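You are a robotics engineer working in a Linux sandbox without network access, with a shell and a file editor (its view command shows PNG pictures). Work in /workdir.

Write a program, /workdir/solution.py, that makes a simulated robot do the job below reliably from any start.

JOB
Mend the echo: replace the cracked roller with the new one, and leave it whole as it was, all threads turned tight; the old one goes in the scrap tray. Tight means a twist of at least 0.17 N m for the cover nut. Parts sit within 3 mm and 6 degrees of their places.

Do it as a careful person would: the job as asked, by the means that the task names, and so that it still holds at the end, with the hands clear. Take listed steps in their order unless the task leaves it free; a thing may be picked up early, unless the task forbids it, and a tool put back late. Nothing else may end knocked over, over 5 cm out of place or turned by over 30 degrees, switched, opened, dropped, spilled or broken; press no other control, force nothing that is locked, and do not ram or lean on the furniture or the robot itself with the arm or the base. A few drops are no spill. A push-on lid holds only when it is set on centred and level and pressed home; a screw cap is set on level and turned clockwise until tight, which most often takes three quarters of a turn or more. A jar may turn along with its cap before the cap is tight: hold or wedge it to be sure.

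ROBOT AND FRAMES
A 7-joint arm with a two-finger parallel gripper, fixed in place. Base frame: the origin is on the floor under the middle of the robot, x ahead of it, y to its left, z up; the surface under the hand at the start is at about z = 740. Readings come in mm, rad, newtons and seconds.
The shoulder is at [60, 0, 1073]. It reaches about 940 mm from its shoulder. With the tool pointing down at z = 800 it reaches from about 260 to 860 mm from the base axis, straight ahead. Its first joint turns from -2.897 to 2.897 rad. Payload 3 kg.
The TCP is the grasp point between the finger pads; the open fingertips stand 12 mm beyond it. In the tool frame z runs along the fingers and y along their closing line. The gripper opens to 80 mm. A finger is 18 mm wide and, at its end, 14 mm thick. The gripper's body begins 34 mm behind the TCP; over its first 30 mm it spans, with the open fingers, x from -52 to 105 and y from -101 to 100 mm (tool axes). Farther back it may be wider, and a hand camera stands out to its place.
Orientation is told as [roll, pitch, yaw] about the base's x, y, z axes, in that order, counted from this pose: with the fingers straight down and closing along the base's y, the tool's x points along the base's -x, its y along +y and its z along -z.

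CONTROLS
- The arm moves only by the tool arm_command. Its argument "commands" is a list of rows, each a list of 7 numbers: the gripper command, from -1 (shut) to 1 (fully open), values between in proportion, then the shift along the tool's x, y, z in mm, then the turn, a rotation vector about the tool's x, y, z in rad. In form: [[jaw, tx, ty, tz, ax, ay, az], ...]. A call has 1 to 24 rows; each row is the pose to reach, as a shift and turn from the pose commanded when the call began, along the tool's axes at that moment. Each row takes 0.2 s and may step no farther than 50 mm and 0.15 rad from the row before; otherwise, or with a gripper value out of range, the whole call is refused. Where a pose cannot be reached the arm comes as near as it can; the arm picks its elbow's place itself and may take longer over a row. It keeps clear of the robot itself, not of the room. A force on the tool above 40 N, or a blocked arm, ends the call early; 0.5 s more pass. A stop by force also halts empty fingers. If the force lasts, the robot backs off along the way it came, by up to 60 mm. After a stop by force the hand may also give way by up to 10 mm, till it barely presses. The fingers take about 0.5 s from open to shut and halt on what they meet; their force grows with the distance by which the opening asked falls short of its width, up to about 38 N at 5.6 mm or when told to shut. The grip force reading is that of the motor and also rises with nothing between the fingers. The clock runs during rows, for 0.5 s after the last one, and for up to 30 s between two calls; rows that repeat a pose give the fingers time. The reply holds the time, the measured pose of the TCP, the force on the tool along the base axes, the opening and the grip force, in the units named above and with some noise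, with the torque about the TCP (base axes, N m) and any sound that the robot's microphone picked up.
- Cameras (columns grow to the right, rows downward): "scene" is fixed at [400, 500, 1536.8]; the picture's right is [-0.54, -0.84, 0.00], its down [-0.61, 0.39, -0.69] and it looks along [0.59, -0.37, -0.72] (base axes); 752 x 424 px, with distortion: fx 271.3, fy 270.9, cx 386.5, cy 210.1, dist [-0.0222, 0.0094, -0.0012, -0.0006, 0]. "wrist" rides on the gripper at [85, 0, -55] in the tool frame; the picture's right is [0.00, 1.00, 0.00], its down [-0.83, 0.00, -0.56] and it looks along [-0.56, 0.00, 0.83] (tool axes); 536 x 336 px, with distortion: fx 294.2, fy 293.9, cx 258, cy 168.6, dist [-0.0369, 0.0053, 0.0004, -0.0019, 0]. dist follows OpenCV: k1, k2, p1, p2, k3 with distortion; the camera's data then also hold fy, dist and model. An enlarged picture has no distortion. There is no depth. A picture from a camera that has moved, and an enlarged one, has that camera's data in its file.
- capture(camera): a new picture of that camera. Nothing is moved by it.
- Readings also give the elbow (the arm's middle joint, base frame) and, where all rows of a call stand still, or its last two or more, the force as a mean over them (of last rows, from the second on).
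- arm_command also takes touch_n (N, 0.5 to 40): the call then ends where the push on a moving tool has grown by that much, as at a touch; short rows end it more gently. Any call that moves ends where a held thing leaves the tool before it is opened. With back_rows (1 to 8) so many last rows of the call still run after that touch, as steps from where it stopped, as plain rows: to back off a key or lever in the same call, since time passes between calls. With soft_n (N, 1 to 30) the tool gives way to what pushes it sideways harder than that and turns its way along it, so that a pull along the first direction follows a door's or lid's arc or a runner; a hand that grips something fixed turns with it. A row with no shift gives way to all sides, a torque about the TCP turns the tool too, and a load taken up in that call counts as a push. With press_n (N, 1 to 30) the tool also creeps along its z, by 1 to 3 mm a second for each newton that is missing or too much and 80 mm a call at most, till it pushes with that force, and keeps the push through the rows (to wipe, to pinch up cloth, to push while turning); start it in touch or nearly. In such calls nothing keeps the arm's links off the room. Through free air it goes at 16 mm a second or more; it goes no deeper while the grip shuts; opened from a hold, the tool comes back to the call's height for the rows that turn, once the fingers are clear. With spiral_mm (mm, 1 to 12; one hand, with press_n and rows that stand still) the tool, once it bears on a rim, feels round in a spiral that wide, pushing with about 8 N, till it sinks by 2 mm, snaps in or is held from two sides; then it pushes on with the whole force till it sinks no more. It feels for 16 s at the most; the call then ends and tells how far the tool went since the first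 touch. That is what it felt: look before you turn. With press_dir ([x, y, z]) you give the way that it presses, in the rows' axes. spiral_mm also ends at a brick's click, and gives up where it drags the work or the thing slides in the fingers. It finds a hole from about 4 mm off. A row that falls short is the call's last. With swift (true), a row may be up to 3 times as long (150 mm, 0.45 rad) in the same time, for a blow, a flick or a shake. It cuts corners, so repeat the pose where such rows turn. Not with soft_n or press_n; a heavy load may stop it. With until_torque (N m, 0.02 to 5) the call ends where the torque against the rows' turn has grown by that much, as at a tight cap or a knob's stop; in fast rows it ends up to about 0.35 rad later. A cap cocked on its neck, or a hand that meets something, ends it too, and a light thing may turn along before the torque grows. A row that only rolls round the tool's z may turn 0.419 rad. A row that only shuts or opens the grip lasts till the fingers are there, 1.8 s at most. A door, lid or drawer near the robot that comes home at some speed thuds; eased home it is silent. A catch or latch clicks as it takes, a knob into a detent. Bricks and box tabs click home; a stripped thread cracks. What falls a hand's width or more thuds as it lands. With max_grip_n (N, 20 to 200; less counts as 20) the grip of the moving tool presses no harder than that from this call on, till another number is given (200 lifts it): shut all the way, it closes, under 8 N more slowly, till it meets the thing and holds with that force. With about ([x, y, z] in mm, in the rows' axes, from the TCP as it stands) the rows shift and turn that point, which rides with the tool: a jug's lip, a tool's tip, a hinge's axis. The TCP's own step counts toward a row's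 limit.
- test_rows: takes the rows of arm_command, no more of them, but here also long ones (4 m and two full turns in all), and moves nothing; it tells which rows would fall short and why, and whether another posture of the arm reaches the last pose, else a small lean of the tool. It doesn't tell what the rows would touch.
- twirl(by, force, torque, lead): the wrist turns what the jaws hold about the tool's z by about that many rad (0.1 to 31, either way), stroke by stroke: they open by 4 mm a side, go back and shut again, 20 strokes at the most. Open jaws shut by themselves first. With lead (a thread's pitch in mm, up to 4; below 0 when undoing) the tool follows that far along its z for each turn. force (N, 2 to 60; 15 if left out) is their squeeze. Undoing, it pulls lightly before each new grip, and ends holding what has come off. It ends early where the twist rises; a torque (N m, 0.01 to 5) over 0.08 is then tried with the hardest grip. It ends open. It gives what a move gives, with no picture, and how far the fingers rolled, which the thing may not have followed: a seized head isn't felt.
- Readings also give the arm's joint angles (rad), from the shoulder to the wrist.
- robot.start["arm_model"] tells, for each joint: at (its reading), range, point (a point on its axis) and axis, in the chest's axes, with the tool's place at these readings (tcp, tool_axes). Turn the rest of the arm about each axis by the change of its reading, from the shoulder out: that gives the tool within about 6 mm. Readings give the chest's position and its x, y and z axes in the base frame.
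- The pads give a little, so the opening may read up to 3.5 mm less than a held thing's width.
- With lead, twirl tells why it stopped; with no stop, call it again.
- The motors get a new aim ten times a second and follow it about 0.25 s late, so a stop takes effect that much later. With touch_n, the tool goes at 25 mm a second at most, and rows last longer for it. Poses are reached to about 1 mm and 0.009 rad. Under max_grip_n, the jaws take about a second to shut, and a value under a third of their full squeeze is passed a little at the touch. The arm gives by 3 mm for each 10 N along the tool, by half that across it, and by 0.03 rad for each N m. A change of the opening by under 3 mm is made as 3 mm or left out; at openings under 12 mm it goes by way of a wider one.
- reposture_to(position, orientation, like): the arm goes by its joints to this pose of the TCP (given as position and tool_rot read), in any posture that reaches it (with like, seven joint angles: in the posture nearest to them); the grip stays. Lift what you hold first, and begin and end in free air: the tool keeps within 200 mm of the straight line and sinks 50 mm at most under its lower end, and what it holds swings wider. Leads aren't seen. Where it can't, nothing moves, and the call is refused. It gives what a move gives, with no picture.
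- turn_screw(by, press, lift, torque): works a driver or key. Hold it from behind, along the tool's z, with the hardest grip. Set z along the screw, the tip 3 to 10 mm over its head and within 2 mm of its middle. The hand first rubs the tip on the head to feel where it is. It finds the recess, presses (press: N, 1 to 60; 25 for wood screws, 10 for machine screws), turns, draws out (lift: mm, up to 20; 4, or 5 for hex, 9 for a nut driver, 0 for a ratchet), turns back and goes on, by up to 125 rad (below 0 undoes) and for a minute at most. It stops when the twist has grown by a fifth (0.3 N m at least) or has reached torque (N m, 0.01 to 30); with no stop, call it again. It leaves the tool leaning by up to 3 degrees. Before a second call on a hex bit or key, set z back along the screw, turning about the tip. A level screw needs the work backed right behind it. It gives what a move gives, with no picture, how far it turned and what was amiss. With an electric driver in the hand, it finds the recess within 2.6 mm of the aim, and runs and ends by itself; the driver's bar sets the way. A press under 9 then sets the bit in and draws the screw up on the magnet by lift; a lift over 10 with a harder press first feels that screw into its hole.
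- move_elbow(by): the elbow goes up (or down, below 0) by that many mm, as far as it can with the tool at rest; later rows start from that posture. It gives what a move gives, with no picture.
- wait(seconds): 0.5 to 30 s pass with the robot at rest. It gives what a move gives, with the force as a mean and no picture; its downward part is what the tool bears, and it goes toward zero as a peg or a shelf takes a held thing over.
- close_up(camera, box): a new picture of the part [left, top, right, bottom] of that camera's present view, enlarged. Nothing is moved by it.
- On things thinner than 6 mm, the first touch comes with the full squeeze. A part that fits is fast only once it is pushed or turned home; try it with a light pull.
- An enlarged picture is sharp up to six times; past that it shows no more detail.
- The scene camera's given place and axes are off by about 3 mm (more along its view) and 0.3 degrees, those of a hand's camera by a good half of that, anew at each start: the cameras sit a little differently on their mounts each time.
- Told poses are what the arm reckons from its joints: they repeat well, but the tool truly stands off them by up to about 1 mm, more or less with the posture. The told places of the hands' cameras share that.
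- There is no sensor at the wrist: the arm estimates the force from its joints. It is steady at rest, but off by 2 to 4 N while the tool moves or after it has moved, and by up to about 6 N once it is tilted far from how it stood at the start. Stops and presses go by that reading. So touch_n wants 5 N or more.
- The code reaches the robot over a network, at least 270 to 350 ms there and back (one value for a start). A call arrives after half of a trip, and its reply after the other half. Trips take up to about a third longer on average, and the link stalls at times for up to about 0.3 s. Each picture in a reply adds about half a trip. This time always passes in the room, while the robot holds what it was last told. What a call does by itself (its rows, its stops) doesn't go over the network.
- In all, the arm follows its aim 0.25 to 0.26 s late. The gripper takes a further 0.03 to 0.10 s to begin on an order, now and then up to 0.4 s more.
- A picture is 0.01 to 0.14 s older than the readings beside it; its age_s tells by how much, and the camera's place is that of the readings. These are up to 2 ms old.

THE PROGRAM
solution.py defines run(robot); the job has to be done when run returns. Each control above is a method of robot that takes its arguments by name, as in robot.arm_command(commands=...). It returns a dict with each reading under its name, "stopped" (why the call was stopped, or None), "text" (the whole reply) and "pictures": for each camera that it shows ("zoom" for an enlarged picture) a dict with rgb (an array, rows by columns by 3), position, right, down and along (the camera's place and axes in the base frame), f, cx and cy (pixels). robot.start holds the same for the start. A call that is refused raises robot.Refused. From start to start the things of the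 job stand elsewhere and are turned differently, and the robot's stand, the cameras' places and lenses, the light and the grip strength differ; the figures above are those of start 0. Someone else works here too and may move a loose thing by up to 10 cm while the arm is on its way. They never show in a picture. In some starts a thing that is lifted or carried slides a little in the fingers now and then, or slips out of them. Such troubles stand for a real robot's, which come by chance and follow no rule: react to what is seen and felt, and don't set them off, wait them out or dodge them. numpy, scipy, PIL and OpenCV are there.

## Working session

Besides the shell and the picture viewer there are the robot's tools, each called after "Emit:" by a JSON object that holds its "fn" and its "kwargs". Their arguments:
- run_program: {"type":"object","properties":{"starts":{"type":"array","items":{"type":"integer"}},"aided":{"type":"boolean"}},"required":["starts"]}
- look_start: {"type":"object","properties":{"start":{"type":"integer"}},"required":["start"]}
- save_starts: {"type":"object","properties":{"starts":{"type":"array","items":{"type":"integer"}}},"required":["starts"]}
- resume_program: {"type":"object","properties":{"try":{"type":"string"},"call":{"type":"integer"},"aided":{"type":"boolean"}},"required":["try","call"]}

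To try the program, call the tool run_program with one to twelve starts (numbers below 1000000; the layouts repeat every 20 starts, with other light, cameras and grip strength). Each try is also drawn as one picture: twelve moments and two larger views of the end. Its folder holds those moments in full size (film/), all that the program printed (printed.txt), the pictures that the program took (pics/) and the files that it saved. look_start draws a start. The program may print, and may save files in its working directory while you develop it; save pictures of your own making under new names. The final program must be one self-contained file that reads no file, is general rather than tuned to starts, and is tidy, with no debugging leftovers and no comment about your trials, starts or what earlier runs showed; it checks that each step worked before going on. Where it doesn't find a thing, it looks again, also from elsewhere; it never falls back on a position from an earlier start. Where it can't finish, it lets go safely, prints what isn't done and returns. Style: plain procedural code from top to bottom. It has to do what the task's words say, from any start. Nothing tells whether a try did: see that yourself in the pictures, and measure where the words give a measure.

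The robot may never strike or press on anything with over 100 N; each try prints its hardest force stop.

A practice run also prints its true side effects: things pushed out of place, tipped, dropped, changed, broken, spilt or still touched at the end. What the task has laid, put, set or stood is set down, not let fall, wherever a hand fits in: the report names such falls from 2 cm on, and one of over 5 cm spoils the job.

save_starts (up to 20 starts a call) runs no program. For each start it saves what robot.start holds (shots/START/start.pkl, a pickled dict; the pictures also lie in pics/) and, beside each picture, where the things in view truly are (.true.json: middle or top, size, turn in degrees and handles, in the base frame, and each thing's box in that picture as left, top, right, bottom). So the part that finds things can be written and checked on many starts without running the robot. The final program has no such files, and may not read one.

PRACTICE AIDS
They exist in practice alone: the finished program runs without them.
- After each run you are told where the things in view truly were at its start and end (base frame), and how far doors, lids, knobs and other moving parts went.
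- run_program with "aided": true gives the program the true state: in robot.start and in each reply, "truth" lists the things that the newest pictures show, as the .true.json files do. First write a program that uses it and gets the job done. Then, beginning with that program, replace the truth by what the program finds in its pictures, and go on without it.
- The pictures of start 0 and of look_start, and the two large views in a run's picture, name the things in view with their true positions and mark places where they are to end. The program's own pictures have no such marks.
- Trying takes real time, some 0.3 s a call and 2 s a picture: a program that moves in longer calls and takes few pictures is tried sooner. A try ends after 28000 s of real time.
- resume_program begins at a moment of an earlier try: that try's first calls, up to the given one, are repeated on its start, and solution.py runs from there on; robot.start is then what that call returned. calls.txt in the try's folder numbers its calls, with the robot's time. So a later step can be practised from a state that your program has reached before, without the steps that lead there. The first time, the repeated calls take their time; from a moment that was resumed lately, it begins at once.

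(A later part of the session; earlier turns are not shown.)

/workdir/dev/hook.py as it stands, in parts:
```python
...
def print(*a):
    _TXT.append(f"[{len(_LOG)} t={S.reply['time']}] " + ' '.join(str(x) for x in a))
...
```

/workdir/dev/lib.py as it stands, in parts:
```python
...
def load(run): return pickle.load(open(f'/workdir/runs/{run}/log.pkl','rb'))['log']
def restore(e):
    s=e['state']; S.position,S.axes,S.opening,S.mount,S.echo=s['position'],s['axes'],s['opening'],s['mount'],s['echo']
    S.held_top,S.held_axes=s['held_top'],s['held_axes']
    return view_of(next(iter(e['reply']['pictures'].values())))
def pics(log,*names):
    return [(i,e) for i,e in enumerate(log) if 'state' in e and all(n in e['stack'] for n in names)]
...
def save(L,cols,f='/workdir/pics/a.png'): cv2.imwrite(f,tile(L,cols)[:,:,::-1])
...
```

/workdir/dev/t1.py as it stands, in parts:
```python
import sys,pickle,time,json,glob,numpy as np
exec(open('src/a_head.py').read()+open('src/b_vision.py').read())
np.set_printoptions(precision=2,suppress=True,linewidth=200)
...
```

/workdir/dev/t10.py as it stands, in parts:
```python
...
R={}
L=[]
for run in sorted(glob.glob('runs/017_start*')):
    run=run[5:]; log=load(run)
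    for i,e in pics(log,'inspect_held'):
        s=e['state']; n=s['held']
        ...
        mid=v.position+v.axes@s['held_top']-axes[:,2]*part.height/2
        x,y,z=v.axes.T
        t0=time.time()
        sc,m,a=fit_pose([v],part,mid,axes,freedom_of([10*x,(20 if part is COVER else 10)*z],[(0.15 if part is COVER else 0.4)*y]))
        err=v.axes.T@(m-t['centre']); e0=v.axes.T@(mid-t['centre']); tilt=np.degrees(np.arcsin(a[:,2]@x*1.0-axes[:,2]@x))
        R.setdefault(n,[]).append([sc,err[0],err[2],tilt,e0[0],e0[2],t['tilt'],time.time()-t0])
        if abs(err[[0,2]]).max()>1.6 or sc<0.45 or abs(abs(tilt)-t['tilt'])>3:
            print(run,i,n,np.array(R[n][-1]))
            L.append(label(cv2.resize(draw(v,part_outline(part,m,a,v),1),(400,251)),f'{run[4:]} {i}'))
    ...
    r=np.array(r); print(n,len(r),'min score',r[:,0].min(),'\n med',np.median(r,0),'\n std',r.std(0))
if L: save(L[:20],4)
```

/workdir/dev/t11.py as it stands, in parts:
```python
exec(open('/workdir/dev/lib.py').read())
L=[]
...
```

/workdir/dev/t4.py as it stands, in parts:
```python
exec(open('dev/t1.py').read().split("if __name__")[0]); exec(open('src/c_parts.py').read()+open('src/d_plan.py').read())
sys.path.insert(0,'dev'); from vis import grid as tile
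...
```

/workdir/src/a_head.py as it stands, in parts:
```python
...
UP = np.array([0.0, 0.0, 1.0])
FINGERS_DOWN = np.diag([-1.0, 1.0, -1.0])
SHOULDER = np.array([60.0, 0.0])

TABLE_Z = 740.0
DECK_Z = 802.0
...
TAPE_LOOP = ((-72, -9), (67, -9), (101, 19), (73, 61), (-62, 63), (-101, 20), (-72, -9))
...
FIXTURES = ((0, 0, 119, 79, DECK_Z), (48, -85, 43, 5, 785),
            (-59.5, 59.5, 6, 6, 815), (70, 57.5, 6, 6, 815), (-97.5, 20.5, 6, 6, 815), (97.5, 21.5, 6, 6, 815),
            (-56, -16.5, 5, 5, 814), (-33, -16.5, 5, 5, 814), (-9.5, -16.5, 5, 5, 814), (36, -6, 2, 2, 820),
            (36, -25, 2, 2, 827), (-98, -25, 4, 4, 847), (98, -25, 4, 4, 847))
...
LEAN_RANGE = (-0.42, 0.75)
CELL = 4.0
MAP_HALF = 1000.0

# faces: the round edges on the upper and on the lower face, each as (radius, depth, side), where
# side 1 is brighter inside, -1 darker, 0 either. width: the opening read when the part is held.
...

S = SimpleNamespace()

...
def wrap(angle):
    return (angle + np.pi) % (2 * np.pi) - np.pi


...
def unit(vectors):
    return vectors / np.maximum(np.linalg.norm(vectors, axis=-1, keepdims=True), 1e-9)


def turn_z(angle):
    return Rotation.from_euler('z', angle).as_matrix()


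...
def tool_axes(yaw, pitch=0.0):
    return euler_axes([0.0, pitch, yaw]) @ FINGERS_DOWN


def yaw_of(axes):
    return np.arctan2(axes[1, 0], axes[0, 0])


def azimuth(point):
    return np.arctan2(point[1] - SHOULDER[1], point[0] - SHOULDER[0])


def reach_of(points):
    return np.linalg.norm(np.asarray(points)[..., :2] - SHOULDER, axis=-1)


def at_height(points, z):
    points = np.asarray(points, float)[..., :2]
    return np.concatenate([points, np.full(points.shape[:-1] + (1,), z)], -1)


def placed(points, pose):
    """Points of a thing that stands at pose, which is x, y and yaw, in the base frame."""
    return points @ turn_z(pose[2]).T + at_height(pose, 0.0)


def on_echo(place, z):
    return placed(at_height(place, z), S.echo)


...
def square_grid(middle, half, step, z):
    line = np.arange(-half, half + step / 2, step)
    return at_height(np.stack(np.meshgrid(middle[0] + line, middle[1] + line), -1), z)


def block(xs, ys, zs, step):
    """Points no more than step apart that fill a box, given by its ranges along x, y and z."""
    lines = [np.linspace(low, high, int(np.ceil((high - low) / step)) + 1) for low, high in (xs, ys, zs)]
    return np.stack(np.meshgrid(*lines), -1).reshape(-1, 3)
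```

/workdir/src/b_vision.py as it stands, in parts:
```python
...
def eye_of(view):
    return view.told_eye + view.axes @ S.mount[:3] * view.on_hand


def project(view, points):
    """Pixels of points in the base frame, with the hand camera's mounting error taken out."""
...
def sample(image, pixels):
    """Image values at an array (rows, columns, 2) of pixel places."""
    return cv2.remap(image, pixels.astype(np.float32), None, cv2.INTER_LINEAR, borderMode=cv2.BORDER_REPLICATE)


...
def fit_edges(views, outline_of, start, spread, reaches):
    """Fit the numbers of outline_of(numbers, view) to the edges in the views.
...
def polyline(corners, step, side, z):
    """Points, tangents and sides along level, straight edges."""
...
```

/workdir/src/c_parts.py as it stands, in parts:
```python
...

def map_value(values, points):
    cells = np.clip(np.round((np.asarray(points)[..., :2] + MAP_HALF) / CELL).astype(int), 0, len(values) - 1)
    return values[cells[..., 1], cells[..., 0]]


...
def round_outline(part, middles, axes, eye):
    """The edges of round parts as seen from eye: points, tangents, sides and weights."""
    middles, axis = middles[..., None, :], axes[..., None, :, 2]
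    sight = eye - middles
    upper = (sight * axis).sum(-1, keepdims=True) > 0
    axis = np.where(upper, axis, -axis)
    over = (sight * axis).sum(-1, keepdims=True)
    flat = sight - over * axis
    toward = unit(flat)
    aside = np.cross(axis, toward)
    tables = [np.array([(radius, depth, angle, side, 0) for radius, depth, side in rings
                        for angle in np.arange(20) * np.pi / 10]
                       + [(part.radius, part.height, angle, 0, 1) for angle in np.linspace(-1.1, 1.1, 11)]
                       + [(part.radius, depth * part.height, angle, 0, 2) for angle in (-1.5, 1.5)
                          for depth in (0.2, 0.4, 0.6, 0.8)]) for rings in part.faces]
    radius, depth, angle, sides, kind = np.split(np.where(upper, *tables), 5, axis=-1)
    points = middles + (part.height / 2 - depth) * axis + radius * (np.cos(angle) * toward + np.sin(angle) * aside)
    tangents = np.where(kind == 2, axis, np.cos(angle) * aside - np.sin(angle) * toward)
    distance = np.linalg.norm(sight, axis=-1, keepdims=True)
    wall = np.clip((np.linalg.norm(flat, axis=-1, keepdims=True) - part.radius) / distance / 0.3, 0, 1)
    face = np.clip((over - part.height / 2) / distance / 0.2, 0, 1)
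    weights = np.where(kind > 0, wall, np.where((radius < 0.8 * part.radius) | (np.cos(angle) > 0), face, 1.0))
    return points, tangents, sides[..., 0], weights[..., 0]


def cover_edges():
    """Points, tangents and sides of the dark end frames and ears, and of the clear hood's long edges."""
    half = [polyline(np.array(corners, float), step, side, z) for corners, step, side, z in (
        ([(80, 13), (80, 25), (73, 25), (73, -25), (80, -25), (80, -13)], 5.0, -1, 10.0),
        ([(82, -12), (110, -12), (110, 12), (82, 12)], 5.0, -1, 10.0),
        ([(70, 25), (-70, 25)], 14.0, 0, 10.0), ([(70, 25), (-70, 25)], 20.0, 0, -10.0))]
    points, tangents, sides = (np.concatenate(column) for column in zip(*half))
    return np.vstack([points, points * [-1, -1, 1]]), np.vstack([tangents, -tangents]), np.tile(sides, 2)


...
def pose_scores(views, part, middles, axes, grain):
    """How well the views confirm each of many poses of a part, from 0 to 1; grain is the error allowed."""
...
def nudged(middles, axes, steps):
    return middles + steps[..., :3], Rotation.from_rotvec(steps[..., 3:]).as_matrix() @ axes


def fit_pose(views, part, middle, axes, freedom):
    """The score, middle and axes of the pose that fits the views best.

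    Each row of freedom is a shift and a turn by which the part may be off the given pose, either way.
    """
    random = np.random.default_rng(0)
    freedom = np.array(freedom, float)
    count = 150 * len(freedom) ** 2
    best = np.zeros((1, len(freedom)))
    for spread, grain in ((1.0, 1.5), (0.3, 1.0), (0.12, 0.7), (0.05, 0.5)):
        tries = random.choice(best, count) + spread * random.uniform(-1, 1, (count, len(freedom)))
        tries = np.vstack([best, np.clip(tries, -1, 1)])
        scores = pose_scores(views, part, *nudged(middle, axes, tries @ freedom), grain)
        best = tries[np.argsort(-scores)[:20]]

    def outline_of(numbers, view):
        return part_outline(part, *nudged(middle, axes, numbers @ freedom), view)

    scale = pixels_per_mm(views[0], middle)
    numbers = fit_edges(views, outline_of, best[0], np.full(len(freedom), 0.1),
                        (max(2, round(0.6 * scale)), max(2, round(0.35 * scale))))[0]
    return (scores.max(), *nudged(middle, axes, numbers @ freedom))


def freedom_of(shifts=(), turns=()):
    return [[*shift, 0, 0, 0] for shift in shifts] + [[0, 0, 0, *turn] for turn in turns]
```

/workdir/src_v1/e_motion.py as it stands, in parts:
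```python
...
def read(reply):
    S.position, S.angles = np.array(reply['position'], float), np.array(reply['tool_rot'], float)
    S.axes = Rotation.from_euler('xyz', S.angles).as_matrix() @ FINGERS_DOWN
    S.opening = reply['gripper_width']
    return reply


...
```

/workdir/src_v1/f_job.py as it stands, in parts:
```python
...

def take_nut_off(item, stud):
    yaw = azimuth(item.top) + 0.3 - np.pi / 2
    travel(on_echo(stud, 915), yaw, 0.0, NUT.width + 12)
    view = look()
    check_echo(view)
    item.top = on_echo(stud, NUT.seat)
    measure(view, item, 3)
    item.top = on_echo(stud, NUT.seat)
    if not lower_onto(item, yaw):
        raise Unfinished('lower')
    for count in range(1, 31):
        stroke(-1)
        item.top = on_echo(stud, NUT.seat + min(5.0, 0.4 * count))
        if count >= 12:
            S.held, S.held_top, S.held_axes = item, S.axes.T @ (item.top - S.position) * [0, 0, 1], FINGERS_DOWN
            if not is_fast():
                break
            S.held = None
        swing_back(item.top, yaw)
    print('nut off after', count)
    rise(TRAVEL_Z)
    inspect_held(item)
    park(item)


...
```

View /workdir/pics/a.png

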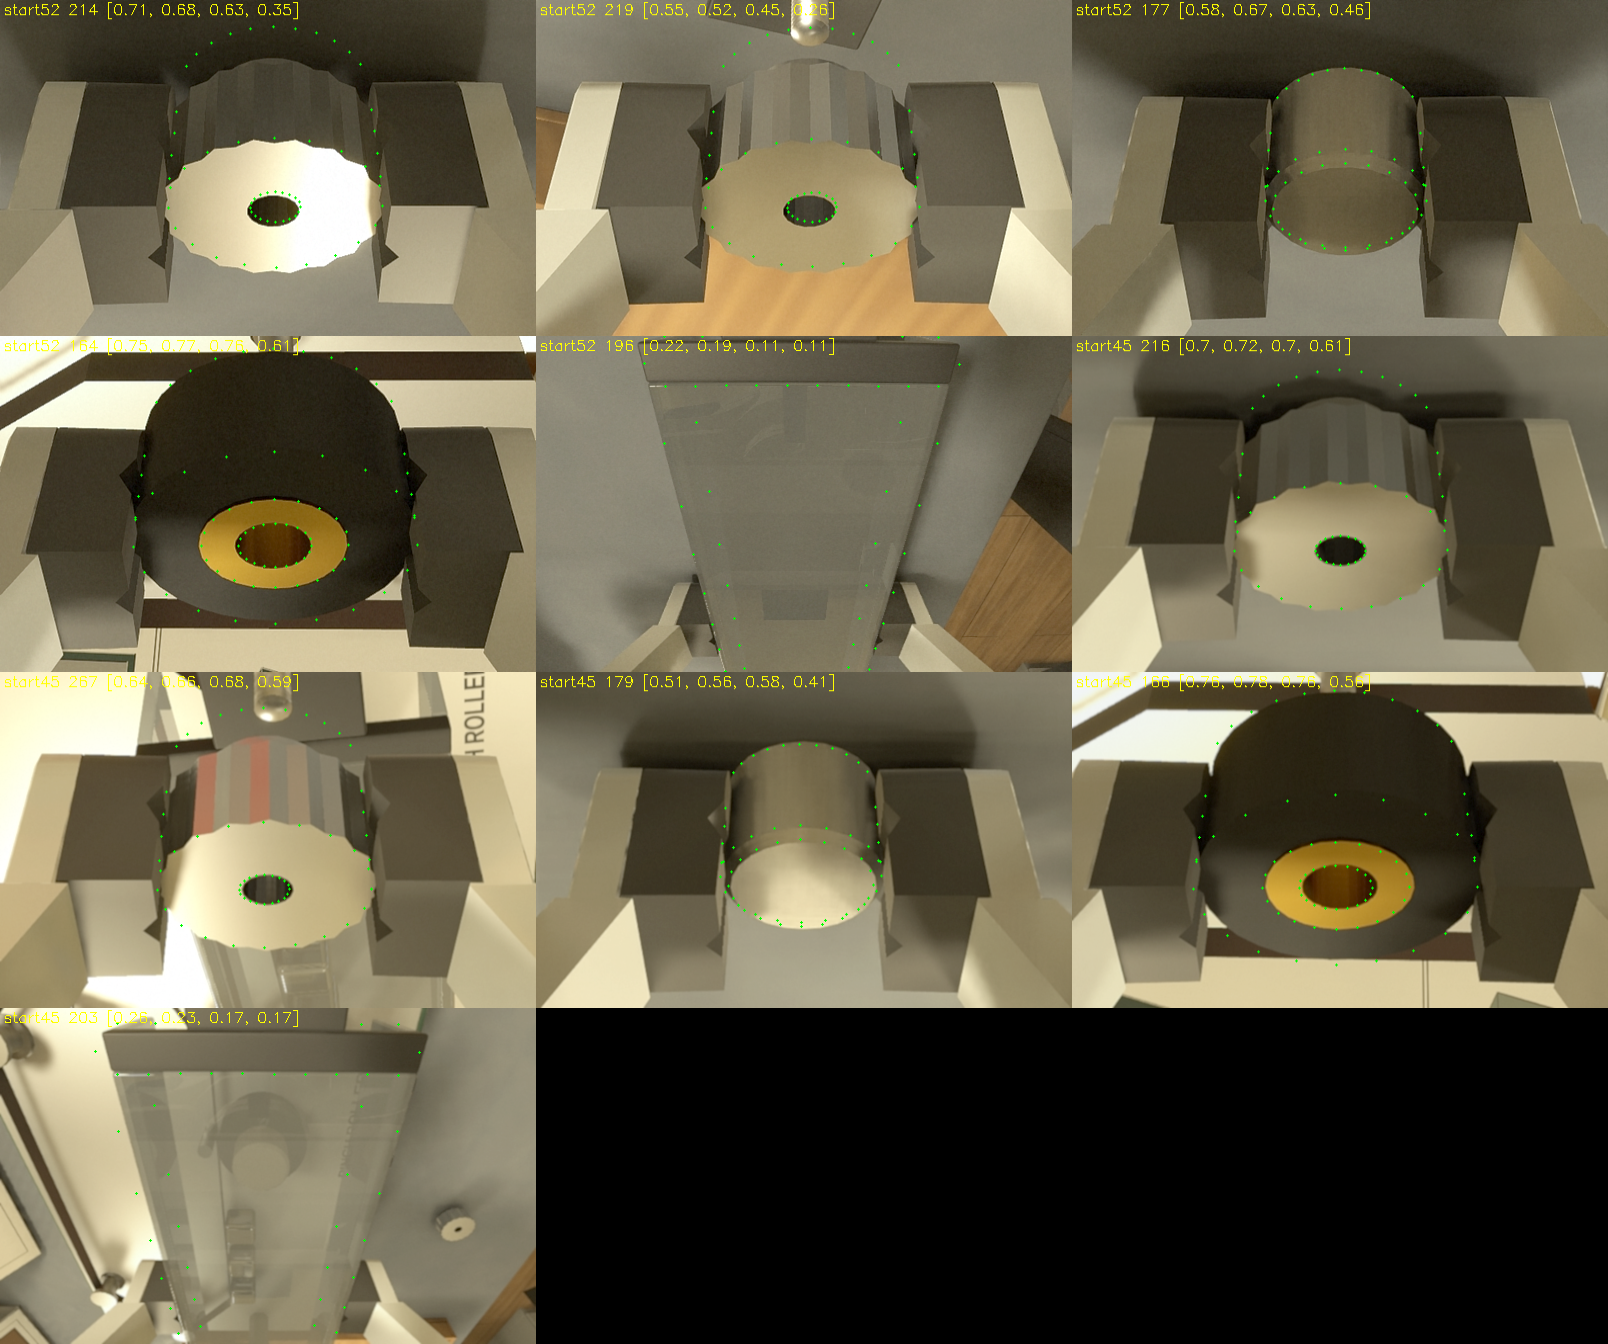

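```bash
cd /workdir && cat > dev/t12.py <<'E'
exec(open('/workdir/dev/lib.py').read())
D={}
for run in sorted(glob.glob('runs/017_start*')):
    run=run[5:]
    if run[-2:] in('44','46','49','51'): continue
    log=load(run)
    for i,e in pics(log,'inspect_held'):
        s=e['state']; n=s['held']
        if not n or abs(s['held_axes'][2,2])<0.99: continue
        if 'nut' in n and 'take_nut_off' in e['stack']: continue
        v=restore(e)
        D.setdefault(n.split()[-1] if 'cap' not in n else 'cap',[]).append((v,np.array(S.mount),v.position+v.axes@s['held_top'],v.axes@s['held_axes']))
pickle.dump(D,open('dev/inhand.pkl','wb'))
def ring(kind,r0,d0,a0,a1,side=0):
    out=[]
    for v,m,top,axes in D[kind]:
        S.mount=m; axis=axes[:,2]; toward=unit((eye_of(v)-top)-((eye_of(v)-top)@axis)*axis); aside=np.cross(axis,toward)
        ang=np.linspace(a0,a1,40)[:,None]
        def o(n,view): return top-n[1]*axis+n[2]*aside+n[0]*(np.cos(ang)*toward+np.sin(ang)*aside),np.cos(ang)*aside-np.sin(ang)*toward,np.full(40,side),np.ones(40)
        n,share,_=fit_edges([v],o,(r0,d0,0),(0.5,1,0.3),(8,5,3)); out.append([*n,share])
    out=np.array(out); print(kind,(r0,d0),len(out),np.median(out,0),out.std(0))
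ring('nut',11.6,0,-3.1,3.1); ring('nut',2.7,0,-3.1,3.1,-1); ring('nut',11.6,10,0.45,1.2); ring('nut',7,15,-0.5,0.5)
ring('cap',8,0,-3.1,3.1); ring('cap',9,1,-1.2,1.2); ring('cap',9,12,-1.2,1.2)
ring('roller',15.3,0,-3.1,3.1); ring('roller',8,0,-3.1,3.1,1); ring('roller',4,0,-3.1,3.1,-1); ring('roller',15.3,14,-1.2,1.2)
# cover: rectified crops on the top plane
L=[]
for v,m,top,axes in D['cover'][:24:4]:
    S.mount=m
    g=np.stack(np.meshgrid(np.arange(-32,32,1/5),np.arange(95,-5,-1/5)),-1)
    pts=top+g[...,1:]*v.axes[:,0]+g[...,:1]*v.axes[:,1]
    im=sample(v.rgb,project(v,pts)).copy()
    for y in range(0,95,10): cv2.line(im,(0,int((95-y)*5)),(14,int((95-y)*5)),(255,0,0),1); cv2.putText(im,str(y),(14,int((95-y)*5)+4),0,0.35,(255,0,0),1)
    for x in range(-30,31,5): cv2.line(im,(int((x+32)*5),200),(int((x+32)*5),210),(255,0,0),1)
    L.append(im)
save(L,6)
E
python3 dev/t12.py
```

```text
nut (11.6, 0) 28 [11.68 -0.25 -0.2   0.55] [0.08 0.25 0.31 0.08]
nut (2.7, 0) 28 [ 2.77 -0.23 -0.33  1.  ] [0.03 0.24 0.37 0.  ]
nut (11.6, 10) 28 [11.55  9.79 -0.01  0.55] [0.3  0.3  0.13 0.06]
nut (7, 15) 28 [ 6.98 14.91 -0.31  1.  ] [0.07 0.31 0.32 0.14]
cap (8, 0) 30 [ 8.04 -0.19  0.01  0.9 ] [0.13 0.4  0.39 0.24]
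cap (9, 1) 30 [ 9.06  0.68 -0.21  0.62] [0.32 0.62 0.33 0.17]
cap (9, 12) 30 [ 9.01 12.3  -0.21  0.97] [0.07 0.54 0.45 0.1 ]
roller (15.3, 0) 30 [15.51  0.44 -0.1   0.7 ] [0.09 0.44 0.36 0.16]
roller (8, 0) 30 [ 8.04 -0.08 -0.15  1.  ] [0.04 0.5  0.42 0.02]
roller (4, 0) 30 [ 4.1  -0.08 -0.14  1.  ] [0.02 0.5  0.42 0.  ]
roller (15.3, 14) 30 [15.48 13.6  -0.17  0.93] [0.09 0.59 0.4  0.15]
```

View /workdir/pics/a.png

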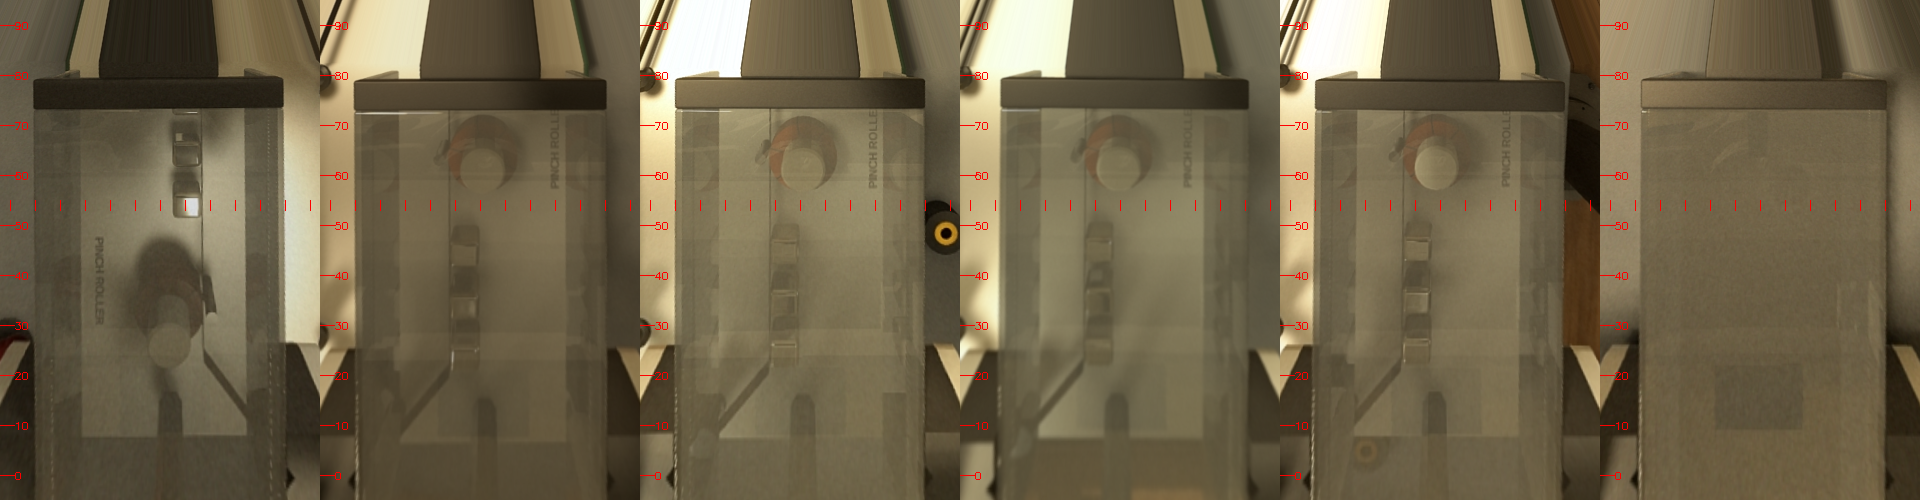

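```bash
cd /workdir && python3 - <<'E'
p='src/a_head.py'; s=open(p).read()
a=s.index("# faces: the round"); b=s.index("S = SimpleNamespace()")
s=s[:a]+'''# width: the opening read when the part is held. grip: the TCP's height over its middle. squeeze: in newtons.
# seat: the height of its middle when fitted. tip: the same when it stands on the tip of its pin.
# rings: the round edges seen from above and from below, each as (radius, depth, side), where side 1 is
# brighter inside, -1 darker and 0 either. wall: the depths under the top between which it has its full radius.
NUT = SimpleNamespace(radius=11.65, height=15.0, width=23.0, grip=8.5, squeeze=120, seat=843.5, tip=854.5,
                      rings=(((11.65, 0, 0), (2.77, 0, -1)), ((11.65, 5, 0), (7.0, 0, 0), (2.77, 0, -1))),
                      wall=(0.0, 10.0))
CAP = SimpleNamespace(radius=9.0, height=12.0, width=17.0, grip=8.0, squeeze=30, seat=825.0, tip=833.0,
                      rings=(((8.0, 0, 0), (9.0, 1, 0)), ((9.0, 0, 0), (4.0, 0, -1))), wall=(1.0, 12.0))
ROLLER = SimpleNamespace(radius=15.5, height=14.0, width=30.4, grip=7.6, squeeze=25, seat=811.0, tip=834.0,
                         rings=(((15.5, 0.5, 0), (8.04, 0, 1), (4.1, 0, -1)),) * 2, wall=(0.5, 13.5))
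COVER = SimpleNamespace(radius=25.0, height=20.0, width=49.5, grip=5.5, squeeze=25, seat=826.0, tip=840.0)

'''+s[b:]
open(p,'w').write(s)
p='src/c_parts.py'; s=open(p).read()
a=s.index("    tables = [np.array"); b=s.index("    radius, depth, angle, sides, kind")
s=s[:a]+'''    tables = [np.array([(radius, depth, angle, side, 0) for radius, depth, side in rings
                        for angle in np.linspace(0, 2 * np.pi, 48 // len(rings), endpoint=False)]
                       + [(part.radius, far, angle, 0, 1) for angle in np.linspace(-1.1, 1.1, 12)]
                       + [(part.radius, depth, angle, 0, 2) for angle in (-1.5, 1.5)
                          for depth in np.linspace(near + 2, far - 2, 4)])
              for rings, (near, far) in zip(part.rings, (part.wall, part.height - np.flip(part.wall)))]
'''+s[b:]
s=s.replace("[(80, 13), (80, 25), (73, 25), (73, -25), (80, -25), (80, -13)]","[(79.5, 13), (79.5, 25), (73.5, 25), (73.5, -25), (79.5, -25), (79.5, -13)]")
open(p,'w').write(s)
E
cat src/a_*.py src/b_*.py src/c_*.py > dev/core.py
python3 - <<'E'
s=open('/workdir/dev/t10.py').read()
s=s.replace("freedom_of([10*x,","freedom_of([y,10*x,")
s=s.replace("        x,y,z=v.axes.T\n","        x,y,z=v.axes.T\n        if part is COVER: axes=v.axes@FINGERS_DOWN\n")
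s=s.replace("if abs(err[[0,2]]).max()>1.6 or sc<0.45 or abs(abs(tilt)-t['tilt'])>3:","if abs(err[[0,2]]).max()>2.5 or abs(abs(tilt)-t['tilt'])>4:")
s=s.replace("            print(run,i,n,np.array(R[n][-1]))","            if len(L)<16: print(run,i,n,np.array(R[n][-1]))")
s=s.replace("if L: save(L[:20],4)","print(len(L))\nif L: save(L[:16],4)")
open('/workdir/dev/t10.py','w').write(s)
E
python3 dev/t10.py
```

```text
017_start40 107 head cover [ 0.33  0.31  2.82 -1.24  0.36  0.6   0.    0.39]
017_start40 128 roller cap [ 0.57 -2.59  3.64 -7.08 -0.13 -0.4   0.    0.33]
017_start41 126 roller cap [ 0.61 -8.9  -4.27 19.68  0.3  -0.3   0.    0.33]
017_start41 129 roller cap [ 0.66  2.67 -1.88 -0.99  0.01 -0.4   0.    0.34]
017_start41 180 roller cap [  0.67  -6.06   6.52 -12.54  -0.06  -0.     0.     0.31]
017_start41 185 roller cap [  0.58  -0.66  -9.39 -21.92   0.43   0.4    0.     0.3 ]
017_start42 126 roller cap [ 0.66 -4.08  3.99 -7.32 -0.32  0.2   1.    0.28]
017_start42 129 roller cap [ 0.53 -6.53  4.04  2.48 -0.16 -0.5   1.    0.29]
017_start42 197 roller cap [ 0.73 -3.23  3.5  -7.99  0.15  0.    0.    0.31]
017_start42 202 roller cap [ 0.63  8.06 -8.44  5.29 -0.24  0.    0.    0.33]
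017_start42 241 cover nut [ 0.62 -3.83  1.82  3.66 -0.64 -0.    0.    0.31]
017_start45 90 cover nut [ 0.75  2.65 -1.48 -0.77 -0.07  0.    0.    0.3 ]
017_start45 125 roller cap [  0.62  -4.43   5.89 -18.9   -0.68   0.2    0.     0.32]
017_start45 128 roller cap [ 0.54  5.86 -4.32 -8.13 -0.44 -0.2   0.    0.34]
017_start45 184 roller cap [ 0.62  9.09 -7.08 -3.05  0.41  0.6   0.    0.3 ]
017_start47 132 roller cap [ 0.71 -3.95  4.25 -7.86  0.16 -0.2   0.    0.28]
cover nut 71 min score 0.6234800494923816 
 med [ 0.78  0.37 -0.32  0.01  0.04  0.29  0.    0.29] 
 std [0.04 0.95 0.63 0.63 0.98 0.63 0.41 0.03]
head cover 36 min score 0.2851352414228815 
 med [ 0.32 -0.27  0.64 -0.13  0.14 -0.    0.    0.32] 
 std [0.02 0.46 0.81 1.34 1.07 2.69 1.03 0.03]
roller cap 34 min score 0.49599259020721503 
 med [ 0.66  0.4  -1.12 -0.78 -0.16  0.    0.    0.29] 
 std [0.07 4.56 4.62 9.56 0.44 0.33 0.28 0.02]
cracked roller 18 min score 0.7464424908120386 
 med [ 0.85  0.15 -0.31  0.09 -0.02 -0.    0.    0.29] 
 std [0.04 0.49 0.38 0.13 0.6  0.47 0.37 0.03]
new roller 20 min score 0.7075532400907553 
 med [ 0.86  0.12 -0.37 -0.03 -0.07 -0.    0.    0.29] 
 std [0.05 1.46 1.36 2.79 0.48 0.27 0.   0.02]
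27
```

```bash
cd /workdir && python3 - <<'E'
p='src/c_parts.py'; s=open(p).read()
s=s.replace('''    count = 150 * len(freedom) ** 2
    best = np.zeros((1, len(freedom)))
    for spread, grain in ((1.0, 1.5), (0.3, 1.0), (0.12, 0.7), (0.05, 0.5)):
        tries = random.choice(best, count) + spread * random.uniform(-1, 1, (count, len(freedom)))
        tries = np.vstack([best, np.clip(tries, -1, 1)])
        scores = pose_scores(views, part, *nudged(middle, axes, tries @ freedom), grain)
        best = tries[np.argsort(-scores)[:20]]
''','''    count = 250 * len(freedom) ** 2
    best = np.zeros((1, len(freedom)))
    for spread, grain in ((1.0, 1.2), (0.3, 0.8), (0.15, 0.5), (0.06, 0.4)):
        tries = random.choice(best, count) + spread * random.uniform(-1, 1, (count, len(freedom)))
        tries = np.vstack([best, np.clip(tries, -1, 1)])
        scores = pose_scores(views, part, *nudged(middle, axes, tries @ freedom), grain)
        best = tries[np.argsort(0.04 * np.linalg.norm(tries, axis=-1) - scores)[:round(100 * spread)]]
        best = np.vstack([best, np.zeros(len(freedom))])
''')
s=s.replace("np.where((radius < 0.8 * part.radius) | (np.cos(angle) > 0), face, 1.0))","np.where((radius < 0.8 * part.radius) | (np.cos(angle) > 0), face, depth != 1))")
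open(p,'w').write(s)
s=open('/workdir/dev/t10.py').read()
s=s.replace("freedom_of([y,10*x,(20 if part is COVER else 10)*z],[(0.15 if part is COVER else 0.4)*y])","freedom_of([y,(12 if part is COVER else 7)*x,(20 if part is COVER else 7)*z],[(0.15 if part is COVER else 0.3)*y])")
s=s.replace("        t0=time.time()\n","        t0=time.time(); m0=mid; mid=mid+float(sys.argv[1])*(np.random.uniform(-1,1)*x+np.random.uniform(-1,1)*z)\n").replace("e0=v.axes.T@(mid-","e0=v.axes.T@(m0-")
s=s.replace("if len(L)<16: print","if len(L)<6: print")
open('/workdir/dev/t10.py','w').write(s)
E
cat src/a_*.py src/b_*.py src/c_*.py > dev/core.py; python3 dev/t10.py 0 & python3 dev/t10.py 4 > /tmp/o2; wait; cat /tmp/o2; nproc
```

```text
017_start40 128 roller cap [ 0.69  2.88 -1.67 -0.98 -0.13 -0.4   0.    0.47]
017_start42 197 roller cap [ 0.79 -3.24  3.52 -8.04  0.15  0.    0.    0.46]
017_start45 128 roller cap [ 0.71  2.59 -1.81 -0.93 -0.44 -0.2   0.    0.49]
017_start45 203 head cover [ 0.31 -0.64  2.99 -0.2   0.45 -0.5   0.    0.61]
017_start48 204 head cover [ 0.33 -0.95  3.1  -0.72 -0.53 -1.    0.    0.62]
017_start52 105 head cover [ 0.3  -1.31  3.   -0.32 -0.93  1.2   0.    0.53]
cover nut 71 min score 0.6781208526509594 
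 med [ 0.77  0.38 -0.34  0.06  0.04  0.29  0.    0.48] 
 std [0.04 0.74 0.51 0.51 0.98 0.63 0.41 0.05]
head cover 36 min score 0.2907019301365178 
 med [ 0.32 -0.32  0.48 -0.16  0.14 -0.    0.    0.56] 
 std [0.02 0.45 0.85 1.22 1.07 2.69 1.03 0.06]
roller cap 34 min score 0.46059800687702407 
 med [ 0.72  1.06 -1.11 -0.6  -0.16  0.    0.    0.51] 
 std [0.05 1.14 0.94 1.31 0.44 0.33 0.28 0.07]
cracked roller 18 min score 0.7527455735357619 
 med [ 0.86  0.17 -0.36  0.04 -0.02 -0.    0.    0.52] 
 std [0.04 0.5  0.38 0.13 0.6  0.47 0.37 0.07]
new roller 20 min score 0.6542044247661198 
 med [ 0.86  0.13 -0.29 -0.01 -0.07 -0.    0.    0.51] 
 std [0.06 0.45 0.28 0.1  0.48 0.27 0.   0.06]
6
017_start40 128 roller cap [ 0.69  2.92 -1.69 -1.   -0.13 -0.4   0.    0.47]
017_start41 129 roller cap [ 0.71  2.56 -1.79 -1.    0.01 -0.4   0.    0.51]
017_start42 90 cover nut [ 0.75  2.49 -2.5  -1.5   1.99  0.39  0.    0.52]
017_start42 197 roller cap [ 0.79 -3.3   3.58 -8.11  0.15  0.    0.    0.46]
017_start45 90 cover nut [ 0.75  2.61 -1.46 -0.77 -0.07  0.    0.    0.48]
017_start45 107 head cover [ 0.3  -0.87  3.86 -0.2  -0.08  1.    0.    0.54]
cover nut 71 min score 0.6771515822817109 
 med [ 0.77  0.51 -0.41 -0.01  0.04  0.29  0.    0.5 ] 
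 std [0.04 0.79 0.6  0.52 0.98 0.63 0.41 0.04]
head cover 36 min score 0.2776607456928139 
 med [ 0.32 -0.38  0.49  0.01  0.14 -0.    0.    0.55] 
 std [0.02 0.47 1.04 1.02 1.07 2.69 1.03 0.05]
roller cap 34 min score 0.4573909234063138 
 med [ 0.72  1.41 -1.2  -0.66 -0.16  0.    0.    0.49] 
 std [0.06 1.99 1.63 3.27 0.44 0.33 0.28 0.04]
cracked roller 18 min score 0.7530691368275471 
 med [ 0.86  0.17 -0.34  0.06 -0.02 -0.    0.    0.5 ] 
 std [0.04 0.51 0.38 0.14 0.6  0.47 0.37 0.03]
new roller 20 min score 0.7125817335233618 
 med [ 0.86  0.12 -0.37 -0.02 -0.07 -0.    0.    0.51] 
 std [0.05 2.24 1.05 2.46 0.48 0.27 0.   0.03]
11
2
```

```bash
cd /workdir && python3 - <<'E'
import pickle,numpy as np,glob
for run in ['016_start23','017_start47']:
    d=pickle.load(open(f'runs/{run}/log.pkl','rb'))['log']; last=None
    for i,e in enumerate(d):
        for t in e['reply'].get('truth',[]):
            if t['name']=='new roller':
                if last is None or np.linalg.norm(np.array(t['centre'])-last[0])>3: print(run,i,e['stack'][1:],e['reply'].get('time'),e['reply'].get('position'),t['centre'],'last seen',last and last[1:])
                last=(np.array(t['centre']),i,e['stack'][1:3],e['reply'].get('position'))
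E
cat > src/d_plan.py <<'E'
# ---------------------------------------------------------------- what stands on the table

def new_item(name, part, place=None, spot=None):
    """A part of the job; place is where on the echo it is fitted, spot where on the deck it waits."""
    item = SimpleNamespace(name=name, part=part, place=place, spot=spot, lost=False, middle=None, axes=np.eye(3))
    item.middle, item.axes = on_echo(place, part.seat), turn_z(S.echo[2])
    return item


def surface_of(part, step):
    """Points on a part in its own frame."""
    if part is COVER:
        return np.vstack([block((-80, 80), (-25, 25), (10, 10), step), block((-110, 110), (-12, 12), (10, 10), step),
                          block((-80, 80), (-25, -25), (-10, 8), step), block((-80, 80), (25, 25), (-10, 8), step)])
    radius, angle, z = block((0, part.radius / step), (0, 2 * np.pi * part.radius / step),
                             (-part.height / 2 / step, part.height / 2 / step), 1.0).T * step
    skin = (radius == radius.max()) | (abs(z) == z.max())
    return np.stack([radius * np.cos(angle / part.radius), radius * np.sin(angle / part.radius), z], -1)[skin]


ECHO_POINTS = np.vstack([block((x - dx, x + dx), (y - dy, y + dy), (z, z), 1.3) for x, y, dx, dy, z in FIXTURES]
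                        + [polyline(np.array(TAPE_LOOP, float), 1.0, 0, 812.0)[0]])
TRAY_POINTS = block((-49, 49), (-49, 49), (TABLE_Z, TABLE_Z), 1.3)
TRAY_POINTS[:, 2] += np.where(abs(TRAY_POINTS[:, :2]).max(-1) > 45, 26, 4)


def height_map(but=None):
    """The height of the table and of the known things on it, leaving out one part."""
    points = np.vstack([placed(ECHO_POINTS, S.echo), placed(TRAY_POINTS, S.tray)]
                       + [item.middle + surface_of(item.part, 1.3) @ item.axes.T for item in S.items
                          if item is not but and item is not S.held and not item.lost])
    ground = np.full((1001, 1001), TABLE_Z, np.float32)
    np.maximum.at(ground, map_cells(ground, points), points[:, 2])
    return ground


def widened(ground, margin):
    size = 2 * round(margin / 2) + 1
    return cv2.dilate(ground, cv2.getStructuringElement(cv2.MORPH_ELLIPSE, (size, size)))


def headroom(ground, origins, offsets):
    """How far the lowest of some points is over the ground, for each of many origins."""
    points = origins[..., None, :] + offsets
    return (points[..., 2] - map_value(ground, points)).min(-1)


# ---------------------------------------------------------------- room for the hand

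HAND_BODY = block((-52, 105), (-101, 101), (-34, -34), 8.0)
HAND_BULK = block((-52, 105), (-101, 101), (-34, -34), 25.0)


def finger_points(opening):
    finger = np.vstack([block((-9, 9), (0, thickness), (z, z), 4.0)
                        for z, thickness in ((12, 14), (0, 16), (-12, 20), (-24, 24))]) + (0, opening / 2, 0)
    return np.vstack([finger, finger * (1, -1, 1)])


def wrist_turn(yaw, point):
    """A tool yaw counted from the arm's direction, within the last joint's range."""
    return wrap(yaw - azimuth(np.asarray(point).T) - 0.785) + 0.785


def posture_cost(tcps, yaw, pitch):
    """How awkward a pose is for the arm: stretched, with a straight wrist or near the last joint's stop."""
    x, _, z = tool_axes(yaw, pitch).T
    outward = unit(at_height(tcps - at_height(SHOULDER, 0.0), 0.0))
    for _ in range(3):
        side = unit(outward - (outward @ z)[:, None] * z)
        span = tcps - 207 * z - 88 * side - at_height(SHOULDER, SHOULDER_Z)
        length = np.linalg.norm(span, axis=-1, keepdims=True)
        level = unit(at_height(span, 0.0))
        slope = np.arcsin(span[:, 2:] / length) - np.arccos(np.clip((length ** 2 + 47500) / (786 * length), -1, 1))
        outward = np.cos(slope + 0.21) * level + np.sin(slope + 0.21) * UP
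    bend = np.arccos(outward @ z)
    turn = wrap(np.arctan2(np.cross(side, x) @ z, -side @ x) - 0.785) + 0.785
    return (100 * (length[:, 0] > 705) + 30 * np.maximum(0, 0.3 - bend) + 1.5 * abs(turn - 0.4)
            + 100 * (np.maximum(abs(turn - 0.785), abs(wrist_turn(yaw, tcps) - 0.785)) > 2.45))


def clearance_maps(item):
    """The ground at three margins without a part, for the fingers, and with it, for the hand's body."""
    ground = height_map(but=item)
    return [widened(ground, margin) for margin in (2, 5, 10)] + [widened(height_map(), 7)]


def hand_cost(maps, tcps, yaw, pitch, opening):
    """How bad it is to have the hand at each of these places; 100 or more rules it out."""
    axes = tool_axes(yaw, pitch)
    body_room = headroom(maps[3], tcps, HAND_BODY @ axes.T)
    cost = 100 * (body_room < 2) + 0.7 * np.maximum(0, 14 - body_room) + posture_cost(tcps, yaw, pitch)
    for ground, penalty in zip(maps, (100, 12, 3)):
        cost += penalty * (headroom(ground, tcps, finger_points(opening) @ axes.T) < 1)
    return cost + 60 * map_value(S.clutter, tcps[:, None] + HAND_BULK @ axes.T).mean(-1)


def levelling_pitch(part, axes_in_tool):
    """The tool's pitch at which a held part stands upright. A roller does so on either face."""
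    x, _, z = axes_in_tool[:, 2]
    pitch = np.arctan2(x, -z)
    return wrap(2 * pitch - 0.4) / 2 + 0.2 if part is ROLLER else pitch


def closing_lines(item):
    """The tool's yaws at which a part can be gripped as it lies, each with the width that the fingers meet."""
    part, axis = item.part, item.axes[:, 2]
    if part is COVER:
        return [(yaw_of(item.axes) + turn, part.width if abs(axis[2]) > 0.5 else part.height) for turn in (0, np.pi)]
    if abs(axis[2]) > 0.97:
        return [(yaw, part.width) for yaw in S.echo[2] + np.arange(0, 2 * np.pi, np.pi / 24)]
    along = np.arctan2(axis[1], axis[0])
    across = [(along + turn, part.height) for turn in (-np.pi / 2, np.pi / 2)] * int(abs(axis[2]) < 0.3)
    return [(along + turn, part.width) for turn in (0, np.pi)] + across


def choose_grasp(item):
    """The best way to take a part as it lies, so that it can be set down upright: TCP, yaw, pitch and width."""
    part, maps, options = item.part, clearance_maps(item), []
    flat = abs(item.axes[2, 2]) > 0.9
    grip = part.grip if flat else 3.0
    lifts = grip + np.array([0.0, 1.5, 3.0, 4.5, 6.0])
    tcps = item.middle + lifts[:, None] * UP
    for yaw, width in closing_lines(item):
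        for pitch in (0.0, 0.2, -0.2, 0.32, -0.32, -0.42, 0.45, 0.6, 0.75):
            level = levelling_pitch(part, tool_axes(yaw, pitch).T @ item.axes) * (item.place is not None)
            left = abs(level - np.clip(level, *LEAN_RANGE)) if width == part.width else np.pi / 2
            costs = (hand_cost(maps, tcps, yaw, pitch, width + 10) + 3 * (lifts - grip)
                     + 12 * abs(pitch) + 20 * (abs(level) > 0.1) + 35 * left * (item.place is not None))
            options.append((costs.min(), np.argmin(costs), yaw, pitch, width))
    cost, index, yaw, pitch, width = min(options)
    print('  grasp', item.name, round(cost, 1), lifts[index], round(wrist_turn(yaw, item.middle), 2), pitch, width)
    return tcps[index], yaw, pitch, width


def resting_tcps(spots, floor, yaw, pitch):
    """The TCPs at which the held part stands on a floor with its middle over the spots."""
    axes = tool_axes(yaw, pitch)
    lowest = (surface_of(S.held.part, 3.0) @ (axes @ S.held_axes).T)[:, 2].min()
    return at_height(spots, floor - lowest) - axes @ S.held_middle


def choose_place(spots, floor, spot_costs):
    """The best of some spots to stand the held part on, as upright as can be: cost, TCP, yaw and pitch."""
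    item, maps, options = S.held, clearance_maps(S.held), []
    level = levelling_pitch(item.part, S.held_axes)
    for pitch in np.unique(np.clip(level, *np.multiply(LEAN_RANGE, [[1.0], [0.9], [0.75], [0.3]]).T)):
        for yaw in S.tray[2] + np.arange(0, 2 * np.pi, np.pi / 12):
            tcps = resting_tcps(spots, floor, yaw, pitch)
            axes = tool_axes(yaw, pitch)
            hover = np.clip(1.5 - headroom(np.full((2, 2), floor), tcps[0], finger_points(0) @ axes.T), 0, 6)
            tcps += hover * UP
            outline = (S.held_middle + surface_of(item.part, 12.0) @ S.held_axes.T) @ axes.T
            costs = (hand_cost(maps, tcps, yaw, pitch, S.opening + 10) + spot_costs(tcps[:, None] + outline)
                     + 100 * (headroom(maps[2], tcps, outline) < -3) + 40 * abs(level - pitch) + hover)
            options.append((costs.min(), *tcps[np.argmin(costs)], yaw, pitch))
    cost, *tcp, yaw, pitch = min(options)
    cost -= 40 * abs(level - pitch)
    print('  place', item.name, round(cost, 1), np.array(tcp), round(wrist_turn(yaw, tcp), 2), round(pitch, 2), round(level, 2))
    return cost, np.array(tcp), yaw, pitch


def table_place():
    """Where and how the hand best stands the held part on the bare table."""
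    spots = square_grid(S.position, 400, 16.0, TABLE_Z).reshape(-1, 3)
    spots = spots[(map_value(S.room, spots) > S.held.part.radius + 6) & (reach_of(spots) > 320)]

    def spot_costs(outlines):
        room = map_value(S.room, outlines).min(-1)
        return (100 * (room < 2) + 0.5 * np.maximum(0, 40 - room)
                + 0.05 * np.linalg.norm(outlines.mean(1) - S.position, axis=-1))

    return choose_place(spots, TABLE_Z, spot_costs)


def tray_place():
    """Where and how the hand best stands the held part in the tray."""
    spots = placed(square_grid((0, 0), 18, 6.0, 0.0).reshape(-1, 3), S.tray)
    return choose_place(spots, TABLE_Z + 4, lambda _: 0.2 * np.linalg.norm(spots[:, :2] - S.tray[:2], axis=-1))


E
python3 - <<'E'
p='/workdir/src/a_head.py'; s=open(p).read()
s=s.replace("SHOULDER = np.array([60.0, 0.0])\n","SHOULDER = np.array([60.0, 0.0])\nSHOULDER_Z = 1073.0\n")
s=s.replace("grip=8.0, squeeze=30","grip=9.0, squeeze=30").replace("wall=(1.0, 12.0)","wall=(1.0, 12.3)")
open(p,'w').write(s)
p='/workdir/src/c_parts.py'; s=open(p).read()
s=s.replace('''def map_value(values, points):
    cells = np.clip(np.round((np.asarray(points)[..., :2] + MAP_HALF) / CELL).astype(int), 0, len(values) - 1)
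    return values[cells[..., 1], cells[..., 0]]
''','''def map_cells(values, points):
    last = len(values) - 1
    cells = np.clip(np.round((points[..., :2] / MAP_HALF + 1) * last / 2).astype(int), 0, last)
    return cells[..., 1], cells[..., 0]


def map_value(values, points):
    return values[map_cells(values, points)]
''')
open(p,'w').write(s)
E
python3 - <<'E'
import pickle,numpy as np
for s in (40,44,47,52):
    d=pickle.load(open(f'/workdir/runs/017_start{s}/log.pkl','rb'))['start']; print(d['chest position'],d['arm_model']['point'][0],d['position'])
E
```

```text
016_start23 0 ['find_echo', 'survey', 'travel', 'move', 'send'] 5.2 [547.1, -60.7, 1092.9] [676.0, 237.0, 747.0] last seen None
016_start23 147 ['pick_up', 'lower_onto', 'steer', 'move', 'send'] 317.3 [676.3, 237.3, 771.6] [757.0, 263.0, 747.0] last seen (146, ['pick_up', 'look_closely'], None)
017_start47 0 ['find_echo', 'survey', 'travel', 'rise', 'move', 'send'] 3.4 [224.8, 365.0, 1093.9] [331.0, 336.0, 747.0] last seen None
017_start47 164 ['pick_up', 'look'] None None [265.0, 302.0, 748.0] last seen (163, ['pick_up', 'travel'], [332.4, 335.7, 825.6])
017_start47 165 ['pick_up', 'look_closely'] None None [256.0, 297.0, 747.0] last seen (164, ['pick_up', 'look'], None)
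[0.1, -0.2, 1073.1] [60.0, 0.0, 0.0] [184.7, 438.7, 1108.0]
[-0.1, 0.1, 1073.0] [60.0, 0.0, 0.0] [401.8, 84.3, 1092.0]
[-0.1, 0.3, 1073.0] [60.0, 0.0, 0.0] [224.9, 365.1, 1035.7]
[0.1, 0.1, 1073.2] [60.0, 0.0, 0.0] [364.8, 424.6, 1058.2]
```

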